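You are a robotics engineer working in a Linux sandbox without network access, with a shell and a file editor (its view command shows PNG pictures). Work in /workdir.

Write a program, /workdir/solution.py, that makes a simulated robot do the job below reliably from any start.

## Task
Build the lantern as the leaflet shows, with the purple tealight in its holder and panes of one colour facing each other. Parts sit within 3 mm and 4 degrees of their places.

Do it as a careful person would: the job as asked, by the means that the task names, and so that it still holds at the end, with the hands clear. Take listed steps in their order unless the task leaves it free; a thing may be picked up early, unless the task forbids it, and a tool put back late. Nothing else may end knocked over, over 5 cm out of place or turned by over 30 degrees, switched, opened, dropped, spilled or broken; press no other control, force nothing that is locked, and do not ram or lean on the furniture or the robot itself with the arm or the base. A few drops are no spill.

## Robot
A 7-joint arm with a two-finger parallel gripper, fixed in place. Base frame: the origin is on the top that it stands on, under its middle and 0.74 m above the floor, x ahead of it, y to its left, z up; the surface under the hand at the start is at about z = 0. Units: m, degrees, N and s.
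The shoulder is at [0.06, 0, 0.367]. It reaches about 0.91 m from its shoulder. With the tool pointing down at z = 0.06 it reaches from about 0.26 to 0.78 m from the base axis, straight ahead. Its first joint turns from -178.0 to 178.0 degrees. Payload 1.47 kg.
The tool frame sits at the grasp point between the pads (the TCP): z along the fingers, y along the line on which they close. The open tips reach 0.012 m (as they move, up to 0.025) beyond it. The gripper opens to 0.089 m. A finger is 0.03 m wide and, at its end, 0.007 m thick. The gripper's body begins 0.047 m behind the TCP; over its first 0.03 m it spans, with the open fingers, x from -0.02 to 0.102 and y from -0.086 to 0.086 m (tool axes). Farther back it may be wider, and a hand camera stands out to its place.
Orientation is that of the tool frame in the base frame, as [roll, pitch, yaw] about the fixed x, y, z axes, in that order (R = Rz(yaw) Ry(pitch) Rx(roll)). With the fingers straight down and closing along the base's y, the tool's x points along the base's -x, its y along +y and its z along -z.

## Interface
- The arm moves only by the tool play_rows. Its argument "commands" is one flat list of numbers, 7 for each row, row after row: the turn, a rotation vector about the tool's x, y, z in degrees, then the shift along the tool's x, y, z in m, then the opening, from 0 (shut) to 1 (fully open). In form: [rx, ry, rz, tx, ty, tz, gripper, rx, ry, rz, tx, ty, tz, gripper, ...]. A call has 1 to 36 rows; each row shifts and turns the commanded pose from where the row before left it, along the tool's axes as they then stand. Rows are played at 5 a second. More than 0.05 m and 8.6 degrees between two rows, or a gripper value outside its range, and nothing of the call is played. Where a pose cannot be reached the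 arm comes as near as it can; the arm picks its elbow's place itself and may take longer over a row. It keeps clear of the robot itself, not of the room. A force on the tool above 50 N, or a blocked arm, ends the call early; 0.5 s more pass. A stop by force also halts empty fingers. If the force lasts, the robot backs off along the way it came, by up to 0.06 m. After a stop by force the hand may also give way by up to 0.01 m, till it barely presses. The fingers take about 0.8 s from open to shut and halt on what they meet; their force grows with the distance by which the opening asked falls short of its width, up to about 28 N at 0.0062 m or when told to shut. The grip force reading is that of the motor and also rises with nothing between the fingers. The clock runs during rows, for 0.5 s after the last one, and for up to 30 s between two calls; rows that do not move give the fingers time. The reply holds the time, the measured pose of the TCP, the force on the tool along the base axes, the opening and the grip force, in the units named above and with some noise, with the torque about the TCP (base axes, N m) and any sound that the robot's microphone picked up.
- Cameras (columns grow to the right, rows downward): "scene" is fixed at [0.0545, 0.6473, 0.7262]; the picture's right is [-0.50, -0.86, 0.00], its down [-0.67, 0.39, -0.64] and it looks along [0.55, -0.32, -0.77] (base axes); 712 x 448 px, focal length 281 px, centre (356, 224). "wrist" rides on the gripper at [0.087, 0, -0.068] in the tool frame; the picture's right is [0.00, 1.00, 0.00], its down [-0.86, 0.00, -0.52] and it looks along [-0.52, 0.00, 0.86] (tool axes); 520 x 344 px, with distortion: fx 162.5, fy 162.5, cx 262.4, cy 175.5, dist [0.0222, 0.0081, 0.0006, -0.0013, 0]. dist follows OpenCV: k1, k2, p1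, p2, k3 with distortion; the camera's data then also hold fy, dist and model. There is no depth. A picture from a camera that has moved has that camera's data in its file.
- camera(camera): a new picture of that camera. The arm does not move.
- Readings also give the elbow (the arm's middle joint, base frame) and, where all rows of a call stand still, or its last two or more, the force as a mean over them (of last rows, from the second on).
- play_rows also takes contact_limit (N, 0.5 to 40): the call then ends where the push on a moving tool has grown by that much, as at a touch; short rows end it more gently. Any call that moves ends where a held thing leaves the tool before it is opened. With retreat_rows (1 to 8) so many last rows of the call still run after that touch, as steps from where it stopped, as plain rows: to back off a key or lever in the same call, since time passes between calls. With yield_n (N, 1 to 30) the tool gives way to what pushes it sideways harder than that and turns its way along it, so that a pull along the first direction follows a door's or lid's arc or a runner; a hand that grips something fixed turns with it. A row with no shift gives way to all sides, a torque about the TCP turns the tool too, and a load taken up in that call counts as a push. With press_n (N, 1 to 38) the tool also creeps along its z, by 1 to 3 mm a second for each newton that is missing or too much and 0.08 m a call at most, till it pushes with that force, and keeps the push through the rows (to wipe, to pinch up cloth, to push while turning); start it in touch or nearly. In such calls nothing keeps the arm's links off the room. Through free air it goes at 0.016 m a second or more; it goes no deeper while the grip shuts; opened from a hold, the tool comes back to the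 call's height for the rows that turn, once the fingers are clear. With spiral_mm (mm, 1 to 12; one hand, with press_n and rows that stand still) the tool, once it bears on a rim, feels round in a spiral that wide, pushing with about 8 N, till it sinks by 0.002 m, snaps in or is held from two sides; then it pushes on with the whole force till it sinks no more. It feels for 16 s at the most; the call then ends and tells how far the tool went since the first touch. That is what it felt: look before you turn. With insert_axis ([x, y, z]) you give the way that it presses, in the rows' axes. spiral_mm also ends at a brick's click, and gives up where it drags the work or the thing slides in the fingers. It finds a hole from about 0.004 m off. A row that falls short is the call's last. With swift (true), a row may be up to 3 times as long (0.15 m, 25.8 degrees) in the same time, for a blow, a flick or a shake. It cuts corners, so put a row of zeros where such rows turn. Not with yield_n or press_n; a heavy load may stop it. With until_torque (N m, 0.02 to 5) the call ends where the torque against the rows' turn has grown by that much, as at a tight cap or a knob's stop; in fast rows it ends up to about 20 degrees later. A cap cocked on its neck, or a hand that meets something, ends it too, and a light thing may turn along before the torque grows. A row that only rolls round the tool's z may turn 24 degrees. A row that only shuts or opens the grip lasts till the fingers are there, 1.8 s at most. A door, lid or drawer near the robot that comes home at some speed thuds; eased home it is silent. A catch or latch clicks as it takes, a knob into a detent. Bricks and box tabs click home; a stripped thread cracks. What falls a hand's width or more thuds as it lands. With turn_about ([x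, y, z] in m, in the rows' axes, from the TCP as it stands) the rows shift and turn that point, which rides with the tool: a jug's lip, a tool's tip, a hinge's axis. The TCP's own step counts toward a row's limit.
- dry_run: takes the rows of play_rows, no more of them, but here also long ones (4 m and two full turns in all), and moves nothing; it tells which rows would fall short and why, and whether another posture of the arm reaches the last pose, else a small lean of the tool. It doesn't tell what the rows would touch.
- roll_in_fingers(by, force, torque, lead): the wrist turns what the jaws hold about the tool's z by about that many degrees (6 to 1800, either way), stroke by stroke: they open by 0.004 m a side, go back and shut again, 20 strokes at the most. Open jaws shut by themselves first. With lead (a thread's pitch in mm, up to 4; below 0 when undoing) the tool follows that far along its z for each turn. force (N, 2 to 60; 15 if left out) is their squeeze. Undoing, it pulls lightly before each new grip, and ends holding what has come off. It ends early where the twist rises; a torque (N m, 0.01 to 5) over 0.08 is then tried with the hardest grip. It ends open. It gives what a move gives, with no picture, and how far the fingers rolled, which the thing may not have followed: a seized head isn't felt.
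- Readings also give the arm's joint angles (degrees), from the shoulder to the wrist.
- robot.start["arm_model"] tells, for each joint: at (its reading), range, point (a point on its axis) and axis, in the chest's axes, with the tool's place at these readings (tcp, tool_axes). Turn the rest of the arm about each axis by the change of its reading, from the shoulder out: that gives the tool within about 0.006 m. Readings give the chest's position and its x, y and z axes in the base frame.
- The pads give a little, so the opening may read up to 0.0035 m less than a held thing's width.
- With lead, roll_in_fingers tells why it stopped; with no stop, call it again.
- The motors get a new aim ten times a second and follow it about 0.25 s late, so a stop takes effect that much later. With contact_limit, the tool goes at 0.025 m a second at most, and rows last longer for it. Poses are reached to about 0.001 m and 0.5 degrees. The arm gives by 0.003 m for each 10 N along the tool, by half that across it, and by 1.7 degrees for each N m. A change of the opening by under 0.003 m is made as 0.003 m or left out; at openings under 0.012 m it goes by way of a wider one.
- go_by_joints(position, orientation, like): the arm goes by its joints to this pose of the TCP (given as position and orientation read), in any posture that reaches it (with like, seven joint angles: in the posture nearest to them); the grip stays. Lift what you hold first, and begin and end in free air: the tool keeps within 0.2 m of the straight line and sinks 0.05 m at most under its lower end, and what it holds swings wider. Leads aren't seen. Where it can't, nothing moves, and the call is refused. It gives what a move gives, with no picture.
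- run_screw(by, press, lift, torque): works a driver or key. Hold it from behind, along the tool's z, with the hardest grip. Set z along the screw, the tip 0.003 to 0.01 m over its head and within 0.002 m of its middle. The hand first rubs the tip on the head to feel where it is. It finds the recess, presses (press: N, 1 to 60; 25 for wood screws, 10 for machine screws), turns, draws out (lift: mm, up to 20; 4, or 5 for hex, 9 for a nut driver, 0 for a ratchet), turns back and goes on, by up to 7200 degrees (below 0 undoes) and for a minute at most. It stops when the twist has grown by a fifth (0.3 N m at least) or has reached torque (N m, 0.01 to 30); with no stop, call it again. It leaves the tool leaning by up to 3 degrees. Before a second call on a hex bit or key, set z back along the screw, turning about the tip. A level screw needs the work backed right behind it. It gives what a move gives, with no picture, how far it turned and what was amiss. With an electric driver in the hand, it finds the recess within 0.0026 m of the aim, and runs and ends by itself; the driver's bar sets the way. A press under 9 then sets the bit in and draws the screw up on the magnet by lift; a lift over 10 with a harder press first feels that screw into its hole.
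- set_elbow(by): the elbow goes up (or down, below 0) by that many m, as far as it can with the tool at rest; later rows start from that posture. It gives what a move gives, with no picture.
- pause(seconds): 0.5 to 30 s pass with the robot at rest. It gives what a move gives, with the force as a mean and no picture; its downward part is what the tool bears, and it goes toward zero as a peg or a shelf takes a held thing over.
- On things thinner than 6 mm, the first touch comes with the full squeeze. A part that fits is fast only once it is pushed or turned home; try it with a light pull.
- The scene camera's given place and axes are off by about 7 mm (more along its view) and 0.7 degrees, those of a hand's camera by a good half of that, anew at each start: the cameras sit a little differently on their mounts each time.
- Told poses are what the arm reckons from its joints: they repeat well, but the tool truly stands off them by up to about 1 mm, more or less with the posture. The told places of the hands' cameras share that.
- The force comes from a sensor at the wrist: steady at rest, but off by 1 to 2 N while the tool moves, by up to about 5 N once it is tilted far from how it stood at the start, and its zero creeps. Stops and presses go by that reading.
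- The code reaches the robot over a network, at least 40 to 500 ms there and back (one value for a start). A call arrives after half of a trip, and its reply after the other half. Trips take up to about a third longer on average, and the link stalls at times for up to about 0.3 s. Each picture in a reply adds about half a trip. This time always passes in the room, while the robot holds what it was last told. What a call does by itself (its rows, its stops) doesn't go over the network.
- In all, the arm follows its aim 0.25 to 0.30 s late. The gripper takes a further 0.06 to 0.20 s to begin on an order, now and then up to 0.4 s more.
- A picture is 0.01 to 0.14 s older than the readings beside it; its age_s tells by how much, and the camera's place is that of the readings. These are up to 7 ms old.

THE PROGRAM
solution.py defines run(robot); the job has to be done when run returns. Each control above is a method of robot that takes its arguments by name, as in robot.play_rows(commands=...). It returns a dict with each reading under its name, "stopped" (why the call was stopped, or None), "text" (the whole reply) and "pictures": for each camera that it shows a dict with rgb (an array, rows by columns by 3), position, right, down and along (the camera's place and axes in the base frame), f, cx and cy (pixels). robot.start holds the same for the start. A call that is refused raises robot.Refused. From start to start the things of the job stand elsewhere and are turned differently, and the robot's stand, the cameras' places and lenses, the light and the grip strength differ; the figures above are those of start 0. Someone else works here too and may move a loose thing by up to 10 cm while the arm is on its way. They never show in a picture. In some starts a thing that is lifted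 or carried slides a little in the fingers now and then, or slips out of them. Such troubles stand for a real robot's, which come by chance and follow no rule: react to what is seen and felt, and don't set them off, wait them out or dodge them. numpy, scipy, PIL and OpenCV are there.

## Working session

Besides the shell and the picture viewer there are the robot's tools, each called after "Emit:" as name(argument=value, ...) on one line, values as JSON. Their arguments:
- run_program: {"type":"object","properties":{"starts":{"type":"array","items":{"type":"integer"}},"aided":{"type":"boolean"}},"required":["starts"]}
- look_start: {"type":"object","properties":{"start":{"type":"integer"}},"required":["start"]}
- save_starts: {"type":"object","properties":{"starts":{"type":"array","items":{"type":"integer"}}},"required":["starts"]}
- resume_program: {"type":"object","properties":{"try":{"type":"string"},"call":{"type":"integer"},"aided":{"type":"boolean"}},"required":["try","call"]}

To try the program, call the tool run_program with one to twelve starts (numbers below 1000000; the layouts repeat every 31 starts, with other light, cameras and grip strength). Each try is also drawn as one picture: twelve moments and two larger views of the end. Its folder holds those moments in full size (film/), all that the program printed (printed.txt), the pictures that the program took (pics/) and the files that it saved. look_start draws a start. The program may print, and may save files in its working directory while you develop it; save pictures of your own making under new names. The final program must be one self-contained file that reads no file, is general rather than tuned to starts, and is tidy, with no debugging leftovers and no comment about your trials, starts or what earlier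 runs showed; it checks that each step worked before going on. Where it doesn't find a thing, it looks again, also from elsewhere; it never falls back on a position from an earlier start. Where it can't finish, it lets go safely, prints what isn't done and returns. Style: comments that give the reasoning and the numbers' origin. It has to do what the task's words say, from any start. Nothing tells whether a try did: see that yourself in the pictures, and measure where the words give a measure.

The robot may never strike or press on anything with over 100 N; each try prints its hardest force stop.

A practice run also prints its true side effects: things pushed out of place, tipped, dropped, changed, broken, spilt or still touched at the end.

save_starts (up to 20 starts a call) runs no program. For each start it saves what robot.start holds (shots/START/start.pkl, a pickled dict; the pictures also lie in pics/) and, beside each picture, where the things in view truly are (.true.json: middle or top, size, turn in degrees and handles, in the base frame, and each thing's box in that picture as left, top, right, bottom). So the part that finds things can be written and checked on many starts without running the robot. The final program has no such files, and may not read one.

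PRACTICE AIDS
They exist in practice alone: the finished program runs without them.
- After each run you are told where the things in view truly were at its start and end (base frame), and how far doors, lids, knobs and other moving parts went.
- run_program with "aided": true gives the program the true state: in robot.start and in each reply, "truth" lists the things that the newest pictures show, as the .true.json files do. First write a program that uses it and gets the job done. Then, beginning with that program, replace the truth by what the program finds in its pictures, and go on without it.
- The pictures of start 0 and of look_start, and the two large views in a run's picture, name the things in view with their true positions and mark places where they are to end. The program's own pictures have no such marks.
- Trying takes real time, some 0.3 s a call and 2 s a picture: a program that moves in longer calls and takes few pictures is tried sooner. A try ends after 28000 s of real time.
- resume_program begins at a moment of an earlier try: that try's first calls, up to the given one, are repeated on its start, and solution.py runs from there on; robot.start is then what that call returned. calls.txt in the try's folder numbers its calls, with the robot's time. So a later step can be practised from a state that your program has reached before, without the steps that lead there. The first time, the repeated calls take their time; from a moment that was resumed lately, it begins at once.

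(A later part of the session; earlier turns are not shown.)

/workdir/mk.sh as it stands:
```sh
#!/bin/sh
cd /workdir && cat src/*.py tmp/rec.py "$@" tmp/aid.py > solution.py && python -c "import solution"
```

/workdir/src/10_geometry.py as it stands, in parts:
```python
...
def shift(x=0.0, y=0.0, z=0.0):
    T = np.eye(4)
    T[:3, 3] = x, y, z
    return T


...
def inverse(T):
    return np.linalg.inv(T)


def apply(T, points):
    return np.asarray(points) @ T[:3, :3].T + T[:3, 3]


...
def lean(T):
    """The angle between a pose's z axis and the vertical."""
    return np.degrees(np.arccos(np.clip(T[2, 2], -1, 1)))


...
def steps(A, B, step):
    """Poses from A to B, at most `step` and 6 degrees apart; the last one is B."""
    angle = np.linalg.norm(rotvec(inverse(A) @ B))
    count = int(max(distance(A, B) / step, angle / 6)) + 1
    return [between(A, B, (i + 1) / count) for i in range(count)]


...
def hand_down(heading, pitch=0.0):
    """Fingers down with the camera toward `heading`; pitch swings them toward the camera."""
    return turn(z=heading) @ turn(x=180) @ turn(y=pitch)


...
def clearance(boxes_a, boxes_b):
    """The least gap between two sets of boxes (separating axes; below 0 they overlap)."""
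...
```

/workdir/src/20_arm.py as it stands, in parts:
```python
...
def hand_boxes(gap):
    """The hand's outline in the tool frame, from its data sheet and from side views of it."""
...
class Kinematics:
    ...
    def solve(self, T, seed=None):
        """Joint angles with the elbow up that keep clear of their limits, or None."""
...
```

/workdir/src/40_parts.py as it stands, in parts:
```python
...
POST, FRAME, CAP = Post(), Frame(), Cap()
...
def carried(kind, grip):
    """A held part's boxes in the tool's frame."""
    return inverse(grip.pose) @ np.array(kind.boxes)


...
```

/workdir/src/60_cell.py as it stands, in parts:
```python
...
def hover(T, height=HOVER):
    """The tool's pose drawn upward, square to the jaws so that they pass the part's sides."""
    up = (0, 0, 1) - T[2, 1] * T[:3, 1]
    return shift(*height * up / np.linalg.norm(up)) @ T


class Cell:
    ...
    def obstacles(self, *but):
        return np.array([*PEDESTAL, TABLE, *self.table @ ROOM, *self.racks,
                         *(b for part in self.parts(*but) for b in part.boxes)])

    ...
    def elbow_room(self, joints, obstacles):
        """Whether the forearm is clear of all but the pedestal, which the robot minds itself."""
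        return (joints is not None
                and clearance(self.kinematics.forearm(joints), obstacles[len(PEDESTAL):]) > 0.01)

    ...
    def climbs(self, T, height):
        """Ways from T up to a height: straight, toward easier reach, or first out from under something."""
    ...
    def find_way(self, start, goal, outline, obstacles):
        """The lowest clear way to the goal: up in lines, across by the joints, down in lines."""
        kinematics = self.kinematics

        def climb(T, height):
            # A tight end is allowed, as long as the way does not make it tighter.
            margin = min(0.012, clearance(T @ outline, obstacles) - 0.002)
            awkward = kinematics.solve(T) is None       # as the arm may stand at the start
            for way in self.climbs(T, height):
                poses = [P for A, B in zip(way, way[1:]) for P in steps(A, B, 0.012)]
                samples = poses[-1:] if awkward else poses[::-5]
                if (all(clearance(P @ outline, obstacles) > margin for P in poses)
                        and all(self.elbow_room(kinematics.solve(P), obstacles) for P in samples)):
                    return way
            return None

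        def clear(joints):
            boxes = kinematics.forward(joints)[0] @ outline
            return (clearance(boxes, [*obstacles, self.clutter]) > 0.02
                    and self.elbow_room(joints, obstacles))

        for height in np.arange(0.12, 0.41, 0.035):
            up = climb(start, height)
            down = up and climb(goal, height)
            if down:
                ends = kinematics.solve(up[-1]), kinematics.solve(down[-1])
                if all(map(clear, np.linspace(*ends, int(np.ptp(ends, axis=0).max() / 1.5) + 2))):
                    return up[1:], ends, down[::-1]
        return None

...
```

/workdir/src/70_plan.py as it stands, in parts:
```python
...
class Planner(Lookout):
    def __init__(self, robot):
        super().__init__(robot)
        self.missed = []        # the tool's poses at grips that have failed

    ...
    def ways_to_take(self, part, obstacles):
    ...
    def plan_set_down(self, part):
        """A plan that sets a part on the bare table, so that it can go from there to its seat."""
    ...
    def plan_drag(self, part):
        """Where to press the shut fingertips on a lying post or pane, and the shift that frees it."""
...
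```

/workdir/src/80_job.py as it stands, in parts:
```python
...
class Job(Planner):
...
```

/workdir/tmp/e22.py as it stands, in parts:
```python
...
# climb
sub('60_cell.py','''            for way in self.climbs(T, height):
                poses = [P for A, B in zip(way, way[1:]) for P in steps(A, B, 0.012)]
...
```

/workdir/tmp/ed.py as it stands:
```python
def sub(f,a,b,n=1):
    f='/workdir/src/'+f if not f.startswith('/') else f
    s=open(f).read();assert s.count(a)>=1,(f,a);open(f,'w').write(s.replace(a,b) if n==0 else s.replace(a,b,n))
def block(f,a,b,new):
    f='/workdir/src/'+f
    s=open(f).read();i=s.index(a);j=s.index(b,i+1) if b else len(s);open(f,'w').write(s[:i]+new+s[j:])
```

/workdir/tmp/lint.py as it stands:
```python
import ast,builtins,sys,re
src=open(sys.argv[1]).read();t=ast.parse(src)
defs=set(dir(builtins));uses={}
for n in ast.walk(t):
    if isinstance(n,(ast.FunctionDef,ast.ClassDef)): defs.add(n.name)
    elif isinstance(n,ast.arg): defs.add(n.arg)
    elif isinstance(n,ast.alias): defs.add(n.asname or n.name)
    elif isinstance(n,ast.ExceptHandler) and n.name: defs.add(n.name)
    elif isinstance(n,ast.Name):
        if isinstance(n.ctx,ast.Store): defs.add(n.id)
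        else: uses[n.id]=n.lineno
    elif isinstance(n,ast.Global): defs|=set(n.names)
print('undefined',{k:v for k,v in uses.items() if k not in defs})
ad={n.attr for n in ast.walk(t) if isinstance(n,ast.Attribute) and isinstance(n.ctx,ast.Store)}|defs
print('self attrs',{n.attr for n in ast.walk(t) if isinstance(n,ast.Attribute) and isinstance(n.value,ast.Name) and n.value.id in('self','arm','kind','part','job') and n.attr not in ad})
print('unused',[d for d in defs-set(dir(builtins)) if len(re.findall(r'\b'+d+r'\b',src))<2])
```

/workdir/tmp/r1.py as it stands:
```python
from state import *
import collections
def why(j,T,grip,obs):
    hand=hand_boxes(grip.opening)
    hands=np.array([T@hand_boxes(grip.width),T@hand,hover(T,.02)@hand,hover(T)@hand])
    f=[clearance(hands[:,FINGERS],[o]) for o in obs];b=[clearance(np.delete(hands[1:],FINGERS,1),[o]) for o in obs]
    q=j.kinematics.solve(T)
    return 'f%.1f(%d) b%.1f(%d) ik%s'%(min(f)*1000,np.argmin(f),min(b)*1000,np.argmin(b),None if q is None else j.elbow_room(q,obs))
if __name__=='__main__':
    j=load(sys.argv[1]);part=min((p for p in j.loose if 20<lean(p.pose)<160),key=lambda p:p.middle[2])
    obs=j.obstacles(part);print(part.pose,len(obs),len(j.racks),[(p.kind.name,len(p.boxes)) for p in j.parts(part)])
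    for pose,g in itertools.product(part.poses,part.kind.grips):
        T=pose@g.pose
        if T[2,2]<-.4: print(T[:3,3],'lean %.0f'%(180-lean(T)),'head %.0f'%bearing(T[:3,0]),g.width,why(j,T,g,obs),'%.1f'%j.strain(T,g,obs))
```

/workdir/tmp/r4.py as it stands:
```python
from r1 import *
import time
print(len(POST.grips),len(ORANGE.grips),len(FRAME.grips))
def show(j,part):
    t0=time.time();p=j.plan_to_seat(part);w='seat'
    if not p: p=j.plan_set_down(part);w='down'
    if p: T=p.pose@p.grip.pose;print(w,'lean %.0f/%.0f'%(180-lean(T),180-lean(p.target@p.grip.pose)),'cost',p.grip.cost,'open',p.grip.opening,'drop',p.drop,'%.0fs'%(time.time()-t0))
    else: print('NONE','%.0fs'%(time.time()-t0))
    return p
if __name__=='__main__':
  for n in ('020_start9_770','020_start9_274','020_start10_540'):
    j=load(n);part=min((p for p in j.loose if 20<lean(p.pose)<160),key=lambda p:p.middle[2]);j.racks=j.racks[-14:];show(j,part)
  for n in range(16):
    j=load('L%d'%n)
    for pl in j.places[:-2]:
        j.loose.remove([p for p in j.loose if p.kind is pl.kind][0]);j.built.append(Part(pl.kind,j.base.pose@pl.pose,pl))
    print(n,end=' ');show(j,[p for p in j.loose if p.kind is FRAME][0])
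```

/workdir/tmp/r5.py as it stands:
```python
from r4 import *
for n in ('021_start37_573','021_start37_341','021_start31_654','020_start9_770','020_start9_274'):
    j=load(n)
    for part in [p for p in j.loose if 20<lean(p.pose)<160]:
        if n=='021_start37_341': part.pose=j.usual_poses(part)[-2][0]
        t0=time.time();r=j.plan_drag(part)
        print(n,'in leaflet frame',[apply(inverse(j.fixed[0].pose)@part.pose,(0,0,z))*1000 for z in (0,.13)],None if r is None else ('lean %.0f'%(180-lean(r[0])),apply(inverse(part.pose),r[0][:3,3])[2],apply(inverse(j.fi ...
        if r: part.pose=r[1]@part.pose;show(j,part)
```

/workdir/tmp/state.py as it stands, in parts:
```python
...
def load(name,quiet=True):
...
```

```bash
cd /workdir/tmp; export OMP_NUM_THREADS=1; cat > r6.py <<'E'
from r4 import *
j=load('021_start31_654');part=[p for p in j.loose if 20<lean(p.pose)<160][1];kind=POST
r=j.plan_drag(part);part.pose=r[1]@part.pose;obs=j.obstacles(part)
W=j.ways_to_take(part,obs);print(len(W))
for c,pose,g in W[:6]:
    T=pose@g.pose;loaded=np.array([*hand_boxes(g.width),*carried(kind,g)])
    print('%.1f'%c,g.cost,'lean %.0f'%(180-lean(T)),'in part %.0f'%(180-lean(g.pose)),why(j,T,g,obs),bool(j.find_way(j.arm.aim,hover(T),hand_boxes(g.opening),j.obstacles())),bool(j.find_way(hover(T,.035),shift(.45,0,.25)@hand_down(0),loaded,obs)),clearance(hover(T,.035)@loaded,obs))
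print(len(j.spots),[p.kind.name for p in j.built])
Job.__init__.__globals__.update(note=print)
j.plan_set_down(part)
E
python r6.py 2>&1 | uniq -c | head -n 50
```

```text
      1 344 254 64
      1 13
      1 9.7 4.0 lean 21 in part 70 f3.0(3) b19.1(19) ikTrue True False 0.016548379729198565
      1 9.8 4.0 lean 21 in part 70 f3.0(3) b18.1(12) ikTrue True False 0.016548379729198565
      1 10.5 5.0 lean 31 in part 60 f3.0(3) b22.6(15) ikTrue True False 0.01654837972919848
      1 11.6 6.0 lean 21 in part 70 f2.2(20) b20.5(13) ikTrue True False 0.016548379729198565
      1 11.7 6.0 lean 21 in part 70 f2.2(20) b20.5(13) ikTrue True False 0.016548379729198565
      1 12.2 6.0 lean 21 in part 70 f3.4(3) b15.3(12) ikTrue True False 0.016548379729198565
      1 89 ['base', 'holder', 'tealight', 'post', 'post']
      1   plans 28 10.505972888308593
      1   plans 56 10.99052337803378
      1   plans 30 10.507708798306835
      1   plans 56 10.994569208988885
      1   plans 33 10.497156227905917
      1   plans 52 11.042713066581115
```

```bash
cd /workdir/tmp; export OMP_NUM_THREADS=1; cat >> r6.py <<'E'
c,pose,g=W[0];T=hover(pose@g.pose,.035);loaded=np.array([*hand_boxes(g.width),*carried(kind,g)])
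print('XX',T[:3,3],[apply(inverse(j.fixed[0].pose)@part.pose,(0,0,z))*1000 for z in (0,.13)])
for h in (.12,.19,.26,.33):
    out=[]
    for way in j.climbs(T,h):
        poses=[P for A,B in zip(way,way[1:]) for P in steps(A,B,.012)]
        cl=[(clearance(P@loaded,[o]),i) for P in poses for i,o in enumerate(obs)];m=min(cl)
        out.append('%.0f(%d)%s'%(m[0]*1000,m[1],'' if all(j.elbow_room(j.kinematics.solve(P),obs) for P in poses[::-5]) else 'K'))
    print('XX',h,*out)
E
python r6.py 2>&1 | grep XX
```

```text
XX [0.76 0.11 0.07] [array([-220.84,   -1.67,    8.25]), array([-266.96, -123.17,    4.95])]
XX 0.12 7(19) -19(19) -17(19) -13(19) 26(19)K 25(19)K 11(14)K 2(19) -20(19) -27(19) -7(19) 6(19)K 27(19)K 27(19)K 10(12)K 2(19) -21(19) -52(19) -33(19) 7(19)K
XX 0.19 5(19) -16(19) -7(19) 4(19) 26(19)K 25(19)K 11(14)K 2(19) -20(19) -28(19) -18(19) 6(19)K 27(19)K 27(19)K 10(12)K 2(19) -21(19) -52(19) -34(19) 7(19)K
XX 0.26 5(19)K -15(19) 2(19) 5(19) 26(19)K 25(19)K 11(14)K 2(19) -20(19) -28(19) -19(19) 6(19)K 27(19)K 27(19)K 10(12)K 2(19) -21(19) -52(19) -35(19) 7(19)K
XX 0.33 5(19)K -11(19) 5(19) 5(19) 26(19)K 25(19)K 11(14)K 2(19)K -20(19) -27(19) -18(19)K 6(19)K 27(19)K 27(19)K 10(12)K 2(19) -21(19) -52(19) -36(19)K 7(19)K
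```

```bash
cd /workdir/tmp; export OMP_NUM_THREADS=1; cat > e24.py <<'E'
from ed import *
sub('60_cell.py','''        def climb(T, height):
            # A tight end is allowed, as long as the way does not make it tighter.
            margin = min(0.012, clearance(T @ outline, obstacles) - 0.002)
''','''        def climb(T, height, margin):
            # A tight end is allowed, as long as the way does not make it tighter.
            margin = min(margin, clearance(T @ outline, obstacles) - 0.002)
''')
sub('60_cell.py','''        for height in np.arange(0.12, 0.41, 0.035):
            up = climb(start, height)
            down = up and climb(goal, height)
''','''        for margin, height in itertools.product((0.012, 0.004), np.arange(0.12, 0.41, 0.035)):
            up = climb(start, height, margin)
            down = up and climb(goal, height, margin)
''')
E
python e24.py; python r5.py | cut -c1-100 | grep -v leaflet; cd ..; ./mk.sh tmp/drop.py; python tmp/lint.py solution.py | head; cp solution.py old/sol_022.py
```

```text
344 254 64
down lean 6/90 cost 2.0 open 0.036000000000000004 drop 0.0 2s
seat lean 10/100 cost 3.0 open 0.036000000000000004 drop 0.0 1s
down lean 0/90 cost 2.0 open 0.024 drop 0.0 2s
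seat lean 21/70 cost 4.0 open 0.036000000000000004 drop 0.0 1s
seat lean 10/80 cost 5.0 open 0.024 drop 0.0 1s
seat lean 10/80 cost 3.0 open 0.024 drop 0.0 0s
undefined {}
self attrs set()
unused ['__getattr__']
```

Emit:
run_program(starts=[31,33,34,37,39,40,41,43], aided=true)

```text
start 31: the program ran to its end; ended at 2113 s after 1069 calls; force stops 0; side effects: none; picture: runs/022_start31/film.png
truly, at the start (base frame, m): lantern base middle [0.494, -0.019, 0.013], turned -144.0 degrees; corner post middle [0.748, 0.201, 0.076], turned 45.0 degrees; orange pane middle [0.366, -0.149, 0.062], turned -54.0 degrees; corner post middle [0.71, 0.162, 0.076], turned 135.0 degrees; green pane middle [0.279, -0.213, 0.062], turned -54.0 degrees; corner post middle [0.672, 0.124, 0.076], turned 45.0 degrees; orange pane middle [0.322, -0.181, 0.062], turned -54.0 degrees; corner post middle [0.634, 0.086, 0.076], turned 135.0 degrees; green pane middle [0.235, -0.245, 0.062], turned -54.0 degrees; candle holder middle [0.654, 0.358, 0.012], turned 133.0 degrees; purple tealight middle [0.559, 0.134, 0.017], turned 140.0 degrees; top frame middle [0.225, -0.098, 0.022], turned -144.0 degrees; chimney cap middle [0.632, 0.271, 0.032], turned 45.0 degrees; post board middle [0.626, 0.208, 0.013], turned -135.0 degrees
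truly, at the end (base frame, m): lantern base middle [0.494, -0.019, 0.013], turned -144.0 degrees; corner post middle [0.43, -0.008, 0.075], turned -53.0 degrees; orange pane middle [0.467, 0.019, 0.079], turned 36.0 degrees; corner post middle [0.504, 0.046, 0.075], turned -145.0 degrees; green pane middle [0.292, -0.514, 0.002], turned -140.0 degrees; corner post middle [0.484, -0.083, 0.075], turned 35.0 degrees; orange pane middle [0.522, -0.056, 0.079], turned 36.0 degrees; corner post middle [0.558, -0.029, 0.075], turned 126.0 degrees; green pane middle [0.457, -0.046, 0.079], turned -54.0 degrees; purple tealight middle [0.494, -0.018, 0.036], turned 109.0 degrees; top frame middle [0.226, -0.098, 0.022], turned -144.0 degrees; chimney cap middle [0.631, 0.271, 0.032], turned 45.0 degrees; lantern leaflet middle [0.64, -0.157, 0.133], turned -139.0 degrees; pane board middle [0.256, -0.14, 0.014], turned -144.0 degrees
Setback: the holder has been moved.
Setback: the arm stopped on its way (dropped on purpose).
Setback: the arm stopped on its way (dropped on purpose).
Setback: the arm stopped on its way (dropped on purpose).
Setback: there is no way to bring a green pane to its place.
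Setback: there is no way to bring a green pane to its place.
Setback: there is no room to look at the green pane.
Setback: there is no room to look at the green pane.
Setback: there is no room to look at the green pane.
Not done; still to go in: green pane, top frame, cap.

start 33: the program ran to its end; ended at 1257 s after 713 calls; force stops 0; side effects: none; picture: runs/022_start33/film.png
truly, at the start (base frame, m): lantern base middle [0.275, -0.26, 0.013], turned -114.0 degrees; corner post middle [0.621, -0.387, 0.076], turned 0.0 degrees; orange pane middle [0.104, -0.381, 0.062], turned -95.0 degrees; corner post middle [0.567, -0.387, 0.076], turned 90.0 degrees; green pane middle [-0.004, -0.372, 0.062], turned -95.0 degrees; corner post middle [0.513, -0.387, 0.076], turned 0.0 degrees; orange pane middle [0.05, -0.376, 0.062], turned -95.0 degrees; corner post middle [0.459, -0.387, 0.076], turned 90.0 degrees; green pane middle [-0.057, -0.367, 0.062], turned -95.0 degrees; candle holder middle [0.517, -0.221, 0.016], turned 156.0 degrees; purple tealight middle [0.52, -0.434, 0.014], turned -179.0 degrees; top frame middle [0.033, -0.25, 0.022], turned 175.0 degrees; chimney cap middle [0.664, -0.273, 0.028], turned 72.0 degrees; post board middle [0.54, -0.295, 0.013], turned -180.0 degrees; lantern leaflet middle [0.295, -0.575, 0.133], turned 180.0 degrees
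truly, at the end (base frame, m): lantern base middle [0.275, -0.26, 0.013], turned -114.0 degrees; corner post middle [0.335, -0.237, 0.075], turned 156.0 degrees; corner post middle [0.214, -0.285, 0.075], turned -24.0 degrees; green pane middle [0.233, -0.243, 0.079], turned -114.0 degrees; corner post middle [0.251, -0.2, 0.075], turned -113.0 degrees; orange pane middle [0.257, -0.303, 0.079], turned -24.0 degrees; corner post middle [0.299, -0.321, 0.075], turned 66.0 degrees; top frame middle [0.275, -0.26, 0.137], turned -113.0 degrees; chimney cap middle [0.275, -0.259, 0.158], turned 20.0 degrees; pane board middle [0.028, -0.302, 0.014], turned 175.0 degrees; lantern leaflet middle [0.295, -0.575, 0.133], turned 180.0 degrees; post board middle [0.54, -0.295, 0.013], turned -180.0 degrees
Setback: the arm stopped on its way (dropped on purpose).
Setback: the arm stopped on its way (dropped on purpose).
The lantern is built.

start 34: the program ran to its end; ended at 1578 s after 1001 calls; force stops 0; side effects: none; picture: runs/022_start34/film.png
truly, at the start (base frame, m): lantern base middle [0.433, -0.011, 0.013], turned -11.0 degrees; corner post middle [0.748, 0.201, 0.076], turned 45.0 degrees; orange pane middle [0.367, -0.152, 0.062], turned -45.0 degrees; corner post middle [0.71, 0.162, 0.076], turned 135.0 degrees; green pane middle [0.291, -0.228, 0.062], turned -45.0 degrees; corner post middle [0.672, 0.124, 0.076], turned 45.0 degrees; orange pane middle [0.329, -0.19, 0.062], turned -45.0 degrees; corner post middle [0.634, 0.086, 0.076], turned 135.0 degrees; green pane middle [0.253, -0.266, 0.062], turned -45.0 degrees; candle holder middle [0.475, 0.189, 0.013], turned -24.0 degrees; purple tealight middle [0.566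, 0.216, 0.017], turned -125.0 degrees; top frame middle [0.221, -0.122, 0.022], turned -135.0 degrees; chimney cap middle [0.717, 0.26, 0.032], turned -135.0 degrees; post board middle [0.626, 0.208, 0.013], turned -135.0 degrees
truly, at the end (base frame, m): lantern base middle [0.433, -0.011, 0.013], turned -11.0 degrees; corner post middle [0.379, -0.047, 0.075], turned -11.0 degrees; orange pane middle [0.324, -0.056, 0.02], turned 26.0 degrees; corner post middle [0.487, 0.025, 0.075], turned 169.0 degrees; green pane middle [0.387, -0.001, 0.079], turned 79.0 degrees; corner post middle [0.469, -0.065, 0.075], turned 169.0 degrees; orange pane middle [0.442, 0.034, 0.079], turned -11.0 degrees; corner post middle [0.397, 0.043, 0.075], turned -11.0 degrees; green pane middle [0.478, -0.02, 0.079], turned 79.0 degrees; candle holder middle [0.433, -0.011, 0.029], turned 69.0 degrees; purple tealight middle [0.434, -0.011, 0.036], turned -152.0 degrees; top frame middle [0.221, -0.122, 0.022], turned -135.0 degrees; chimney cap middle [0.717, 0.26, 0.032], turned -135.0 degrees; lantern leaflet middle [0.601, -0.189, 0.133], turned -133.0 degrees; pane board middle [0.258, -0.159, 0.014], turned -135.0 degrees; post board middle [0.626, 0.208, 0.013], turned -135.0 degrees
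Setback: the arm stopped on its way (dropped on purpose).
Setback: the arm stopped on its way (dropped on purpose).
Setback: the arm stopped on its way (dropped on purpose).
Setback: the arm stopped on its way (dropped on purpose).
Setback: the arm stopped on its way (dropped on purpose).
Setback: there is no way to bring a orange pane to its place.
Setback: there is no way to bring a orange pane to its place.
Setback: there is no way to bring a orange pane to its place.
Setback: there is no way to bring a orange pane to its place.
Setback: there is no way to bring a orange pane to its place.
Not done; still to go in: orange pane, top frame, cap.

start 37: the program ran to its end; ended at 1440 s after 756 calls; force stops 0; side effects: none; picture: runs/022_start37/film.png
truly, at the start (base frame, m): lantern base middle [0.35, 0.051, 0.013], turned 1.0 degrees; corner post middle [0.677, 0.201, 0.076], turned 45.0 degrees; orange pane middle [0.3, -0.168, 0.062], turned -44.0 degrees; corner post middle [0.639, 0.162, 0.076], turned 135.0 degrees; green pane middle [0.225, -0.245, 0.062], turned -44.0 degrees; corner post middle [0.601, 0.124, 0.076], turned 45.0 degrees; orange pane middle [0.262, -0.206, 0.062], turned -44.0 degrees; corner post middle [0.563, 0.086, 0.076], turned 135.0 degrees; green pane middle [0.187, -0.284, 0.062], turned -44.0 degrees; candle holder middle [0.667, 0.27, 0.013], turned 42.0 degrees; purple tealight middle [0.537, 0.172, 0.017], turned -176.0 degrees; top frame middle [0.154, -0.14, 0.022], turned -134.0 degrees; chimney cap middle [0.535, 0.288, 0.032], turned -40.0 degrees; post board middle [0.555, 0.208, 0.013], turned -135.0 degrees; lantern leaflet middle [0.553, -0.164, 0.133], turned -135.0 degrees
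truly, at the end (base frame, m): lantern base middle [0.35, 0.051, 0.013], turned 1.0 degrees; corner post middle [0.395, 0.098, 0.075], turned -179.0 degrees; orange pane middle [0.3, -0.168, 0.062], turned -44.0 degrees; corner post middle [0.397, 0.006, 0.075], turned 91.0 degrees; green pane middle [0.225, -0.245, 0.062], turned -44.0 degrees; corner post middle [0.308, 0.004, 0.075], turned 1.0 degrees; orange pane middle [0.262, -0.206, 0.062], turned -44.0 degrees; corner post middle [0.277, 0.006, 0.065], turned 3.0 degrees; green pane middle [0.187, -0.284, 0.062], turned -44.0 degrees; candle holder middle [0.35, 0.051, 0.029], turned 4.0 degrees; purple tealight middle [0.35, 0.052, 0.036], turned 126.0 degrees; top frame middle [0.154, -0.14, 0.022], turned -134.0 degrees; chimney cap middle [0.535, 0.289, 0.032], turned -40.0 degrees; pane board middle [0.191, -0.177, 0.014], turned -134.0 degrees; lantern leaflet middle [0.553, -0.164, 0.133], turned -135.0 degrees; red t-shirt middle [0.044, -0.337, 0.027], its own corners (two of the hem, then the upper outer ends) [[-0.028, -0.373, 0.005], [0.026, -0.209, 0.006], [0.108, -0.31, 0.005], [0.039, -0.361, 0.005]], the middle of its top edge [0.111, -0.309, 0.006], 19% lying open
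Setback: the arm stopped on its way (dropped on purpose).
Setback: the arm stopped on its way (dropped on purpose).
Setback: the post is not where it was seen.
Setback: the post is not where it was seen.
Setback: the post is not where it was seen.
Setback: the post is not where it was seen.
Setback: the post is not where it was seen.
Setback: the post is not where it was seen.
Setback: the top frame is not where it was seen.
Setback: the post is not where it was seen.
Setback: the post is not where it was seen.
Setback: the post is not where it was seen.
Not done; still to go in: post, orange pane, orange pane, green pane, green pane, top frame, cap.

start 39: the program ran to its end; ended at 971 s after 601 calls; force stops 0; side effects: none; picture: runs/022_start39/film.png
truly, at the start (base frame, m): lantern base middle [0.3, 0.276, 0.013], turned 47.0 degrees; corner post middle [0.387, 0.621, 0.076], turned 90.0 degrees; orange pane middle [0.357, 0.104, 0.062], turned -1.0 degrees; corner post middle [0.387, 0.567, 0.076], turned -180.0 degrees; green pane middle [0.356, -0.004, 0.062], turned -1.0 degrees; corner post middle [0.387, 0.513, 0.076], turned 90.0 degrees; orange pane middle [0.356, 0.05, 0.062], turned -1.0 degrees; corner post middle [0.387, 0.459, 0.076], turned -180.0 degrees; green pane middle [0.355, -0.058, 0.062], turned -1.0 degrees; candle holder middle [0.217, 0.476, 0.016], turned 90.0 degrees; purple tealight middle [0.304, 0.502, 0.017], turned -64.0 degrees; top frame middle [0.232, 0.023, 0.022], turned -91.0 degrees; chimney cap middle [0.268, 0.627, 0.032], turned 166.0 degrees; post board middle [0.295, 0.54, 0.013], turned -90.0 degrees
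truly, at the end (base frame, m): lantern base middle [0.3, 0.276, 0.013], turned 47.0 degrees; corner post middle [0.232, 0.467, 0.017], turned -71.0 degrees; orange pane middle [0.357, 0.104, 0.062], turned -1.0 degrees; corner post middle [0.298, 0.341, 0.075], turned -133.0 degrees; green pane middle [0.356, -0.004, 0.062], turned -1.0 degrees; corner post middle [0.303, 0.21, 0.075], turned 47.0 degrees; orange pane middle [0.356, 0.05, 0.062], turned -1.0 degrees; corner post middle [0.365, 0.279, 0.075], turned 137.0 degrees; green pane middle [0.355, -0.058, 0.062], turned -1.0 degrees; candle holder middle [0.3, 0.275, 0.029], turned 65.0 degrees; purple tealight middle [0.3, 0.275, 0.036], turned -166.0 degrees; top frame middle [0.232, 0.023, 0.022], turned -91.0 degrees; chimney cap middle [0.268, 0.627, 0.032], turned 166.0 degrees; post board middle [0.295, 0.54, 0.013], turned -90.0 degrees; lantern leaflet middle [0.553, 0.297, 0.133], turned -89.0 degrees
Setback: the arm stopped on its way (dropped on purpose).
Setback: the arm stopped on its way (dropped on purpose).
Setback: the arm stopped on its way (dropped on purpose).
Setback: the arm stopped on its way (dropped on purpose).
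Setback: there is no room to look over the table.
Setback: there is no room to look over the table.
Setback: there is no room to look over the table.
Setback: there is no room to look over the table.
Not done; still to go in: post, orange pane, orange pane, green pane, green pane, top frame, cap.

start 40: the program ran to its end; ended at 1576 s after 910 calls; force stops 0; side effects: none; picture: runs/022_start40/film.png
truly, at the start (base frame, m): lantern base middle [0.342, 0.264, 0.013], turned 148.0 degrees; corner post middle [0.387, 0.621, 0.076], turned 90.0 degrees; orange pane middle [0.389, 0.104, 0.062], turned -8.0 degrees; corner post middle [0.387, 0.567, 0.076], turned -180.0 degrees; green pane middle [0.375, -0.003, 0.062], turned -8.0 degrees; corner post middle [0.387, 0.513, 0.076], turned 90.0 degrees; orange pane middle [0.382, 0.051, 0.062], turned -8.0 degrees; corner post middle [0.387, 0.459, 0.076], turned -180.0 degrees; green pane middle [0.368, -0.056, 0.062], turned -8.0 degrees; candle holder middle [0.173, 0.425, 0.015], turned -34.0 degrees; purple tealight middle [0.291, 0.432, 0.017], turned -51.0 degrees; top frame middle [0.255, 0.038, 0.022], turned -98.0 degrees; chimney cap middle [0.259, 0.519, 0.032], turned -75.0 degrees; lantern leaflet middle [0.572, 0.255, 0.133], turned -92.0 degrees; pane board middle [0.307, 0.032, 0.014], turned -98.0 degrees; red t-shirt middle [0.32, -0.207, 0.027], its own corners (two of the hem, then the upper outer ends) [[0.294, -0.284, 0.005], [0.217, -0.129, 0.006], [0.345, -0.143, 0.005], [0.333, -0.228, 0.005]], the middle of its top edge [0.347, -0.14, 0.006], 19% lying open
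truly, at the end (base frame, m): lantern base middle [0.342, 0.264, 0.013], turned 148.0 degrees; corner post middle [0.279, 0.249, 0.075], turned -32.0 degrees; orange pane middle [0.303, 0.289, 0.079], turned -122.0 degrees; corner post middle [0.327, 0.328, 0.075], turned -122.0 degrees; corner post middle [0.357, 0.201, 0.075], turned 58.0 degrees; orange pane middle [0.382, 0.24, 0.079], turned 58.0 degrees; corner post middle [0.406, 0.279, 0.075], turned 148.0 degrees; green pane middle [0.367, 0.303, 0.079], turned -32.0 degrees; purple tealight middle [0.341, 0.264, 0.036], turned -157.0 degrees; top frame middle [0.342, 0.265, 0.137], turned -32.0 degrees; chimney cap middle [0.34, 0.319, 0.165], turned -100.0 degrees; lantern leaflet middle [0.572, 0.255, 0.133], turned -92.0 degrees; pane board middle [0.304, 0.024, 0.014], turned -96.0 degrees; post board middle [0.295, 0.54, 0.013], turned -90.0 degrees
Setback: the arm stopped on its way (dropped on purpose).
Setback: the arm stopped on its way (dropped on purpose).
Setback: the arm stopped on its way (stopped in row 5: the held thing left the tool; the commanded pose is now the measured one).
Setback: the arm stopped on its way (dropped on purpose).
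Setback: the fingers met something beside the green pane.
Setback: the arm stopped on its way (dropped on purpose).
The lantern is built.

start 41: the program ran to its end; ended at 583 s after 273 calls; force stops 0; side effects: none; picture: runs/022_start41/film.png
truly, at the start (base frame, m): lantern base middle [0.501, 0.051, 0.013], turned -122.0 degrees; corner post middle [0.784, 0.236, 0.076], turned 45.0 degrees; orange pane middle [0.385, -0.1, 0.062], turned -48.0 degrees; corner post middle [0.745, 0.198, 0.076], turned 135.0 degrees; green pane middle [0.305, -0.172, 0.062], turned -48.0 degrees; corner post middle [0.707, 0.16, 0.076], turned 45.0 degrees; orange pane middle [0.345, -0.136, 0.062], turned -48.0 degrees; corner post middle [0.669, 0.121, 0.076], turned 135.0 degrees; green pane middle [0.265, -0.209, 0.062], turned -48.0 degrees; candle holder middle [0.486, 0.244, 0.012], turned -141.0 degrees; purple tealight middle [0.579, 0.162, 0.015], turned 153.0 degrees; top frame middle [0.24, -0.064, 0.022], turned -138.0 degrees; chimney cap middle [0.691, 0.317, 0.032], turned 174.0 degrees; pane board middle [0.275, -0.102, 0.014], turned -138.0 degrees; lantern leaflet middle [0.628, -0.146, 0.133], turned -132.0 degrees; red t-shirt middle [0.15, -0.302, 0.027], its own corners (two of the hem, then the upper outer ends) [[0.078, -0.338, 0.005], [0.132, -0.174, 0.006], [0.214, -0.275, 0.005], [0.145, -0.326, 0.005]], the middle of its top edge [0.217, -0.274, 0.006], 19% lying open
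truly, at the end (base frame, m): 
Setback: the arm stopped on its way (the held thing left the tool; the commanded pose is now the measured one).
Setback: the arm stopped on its way (dropped on purpose).
Setback: one tealight was not found.
Setback: one tealight was not found.
Setback: one tealight was not found.
Setback: one tealight was not found.
Not done; still to go in: tealight, post, post, post, post, orange pane, orange pane, green pane, green pane, top frame, cap.

start 43: the program ran to its end; ended at 1576 s after 1040 calls; force stops 0; side effects: none; picture: runs/022_start43/film.png
truly, at the start (base frame, m): lantern base middle [0.477, 0.03, 0.013], turned 57.0 degrees; corner post middle [0.759, 0.21, 0.076], turned 46.0 degrees; orange pane middle [0.362, -0.139, 0.062], turned -55.0 degrees; corner post middle [0.721, 0.171, 0.076], turned 136.0 degrees; green pane middle [0.273, -0.201, 0.062], turned -55.0 degrees; corner post middle [0.684, 0.132, 0.076], turned 46.0 degrees; orange pane middle [0.317, -0.17, 0.062], turned -55.0 degrees; corner post middle [0.646, 0.094, 0.076], turned 136.0 degrees; green pane middle [0.229, -0.231, 0.062], turned -55.0 degrees; candle holder middle [0.555, 0.232, 0.016], turned -155.0 degrees; purple tealight middle [0.776, 0.161, 0.014], turned -138.0 degrees; top frame middle [0.223, -0.084, 0.022], turned -145.0 degrees; chimney cap middle [0.678, 0.261, 0.032], turned -63.0 degrees; lantern leaflet middle [0.634, -0.154, 0.133], turned -136.0 degrees; pane board middle [0.253, -0.127, 0.014], turned -145.0 degrees
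truly, at the end (base frame, m): lantern base middle [0.477, 0.03, 0.013], turned 57.0 degrees; corner post middle [0.413, 0.017, 0.075], turned -33.0 degrees; orange pane middle [0.452, -0.008, 0.079], turned -33.0 degrees; corner post middle [0.491, -0.034, 0.075], turned 57.0 degrees; green pane middle [0.439, 0.056, 0.079], turned 56.0 degrees; corner post middle [0.542, 0.043, 0.075], turned -123.0 degrees; orange pane middle [0.503, 0.068, 0.079], turned -33.0 degrees; corner post middle [0.464, 0.094, 0.075], turned -123.0 degrees; green pane middle [0.517, 0.005, 0.079], turned 57.0 degrees; top frame middle [0.48, 0.029, 0.141], turned 147.0 degrees; chimney cap middle [0.659, 0.223, 0.032], turned -57.0 degrees; lantern leaflet middle [0.634, -0.154, 0.133], turned -136.0 degrees; pane board middle [0.254, -0.126, 0.014], turned -145.0 degrees
Setback: the arm stopped on its way (dropped on purpose).
Setback: the arm stopped on its way (the held thing left the tool; the commanded pose is now the measured one).
Setback: the arm stopped on its way (dropped on purpose).
Setback: the arm stopped on its way (dropped on purpose).
Setback: the arm stopped on its way (dropped on purpose).
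Setback: the arm stopped on its way (dropped on purpose).
Setback: the top frame is not seen in its place.
Setback: the arm stopped on its way (dropped on purpose).
The lantern is built.
```

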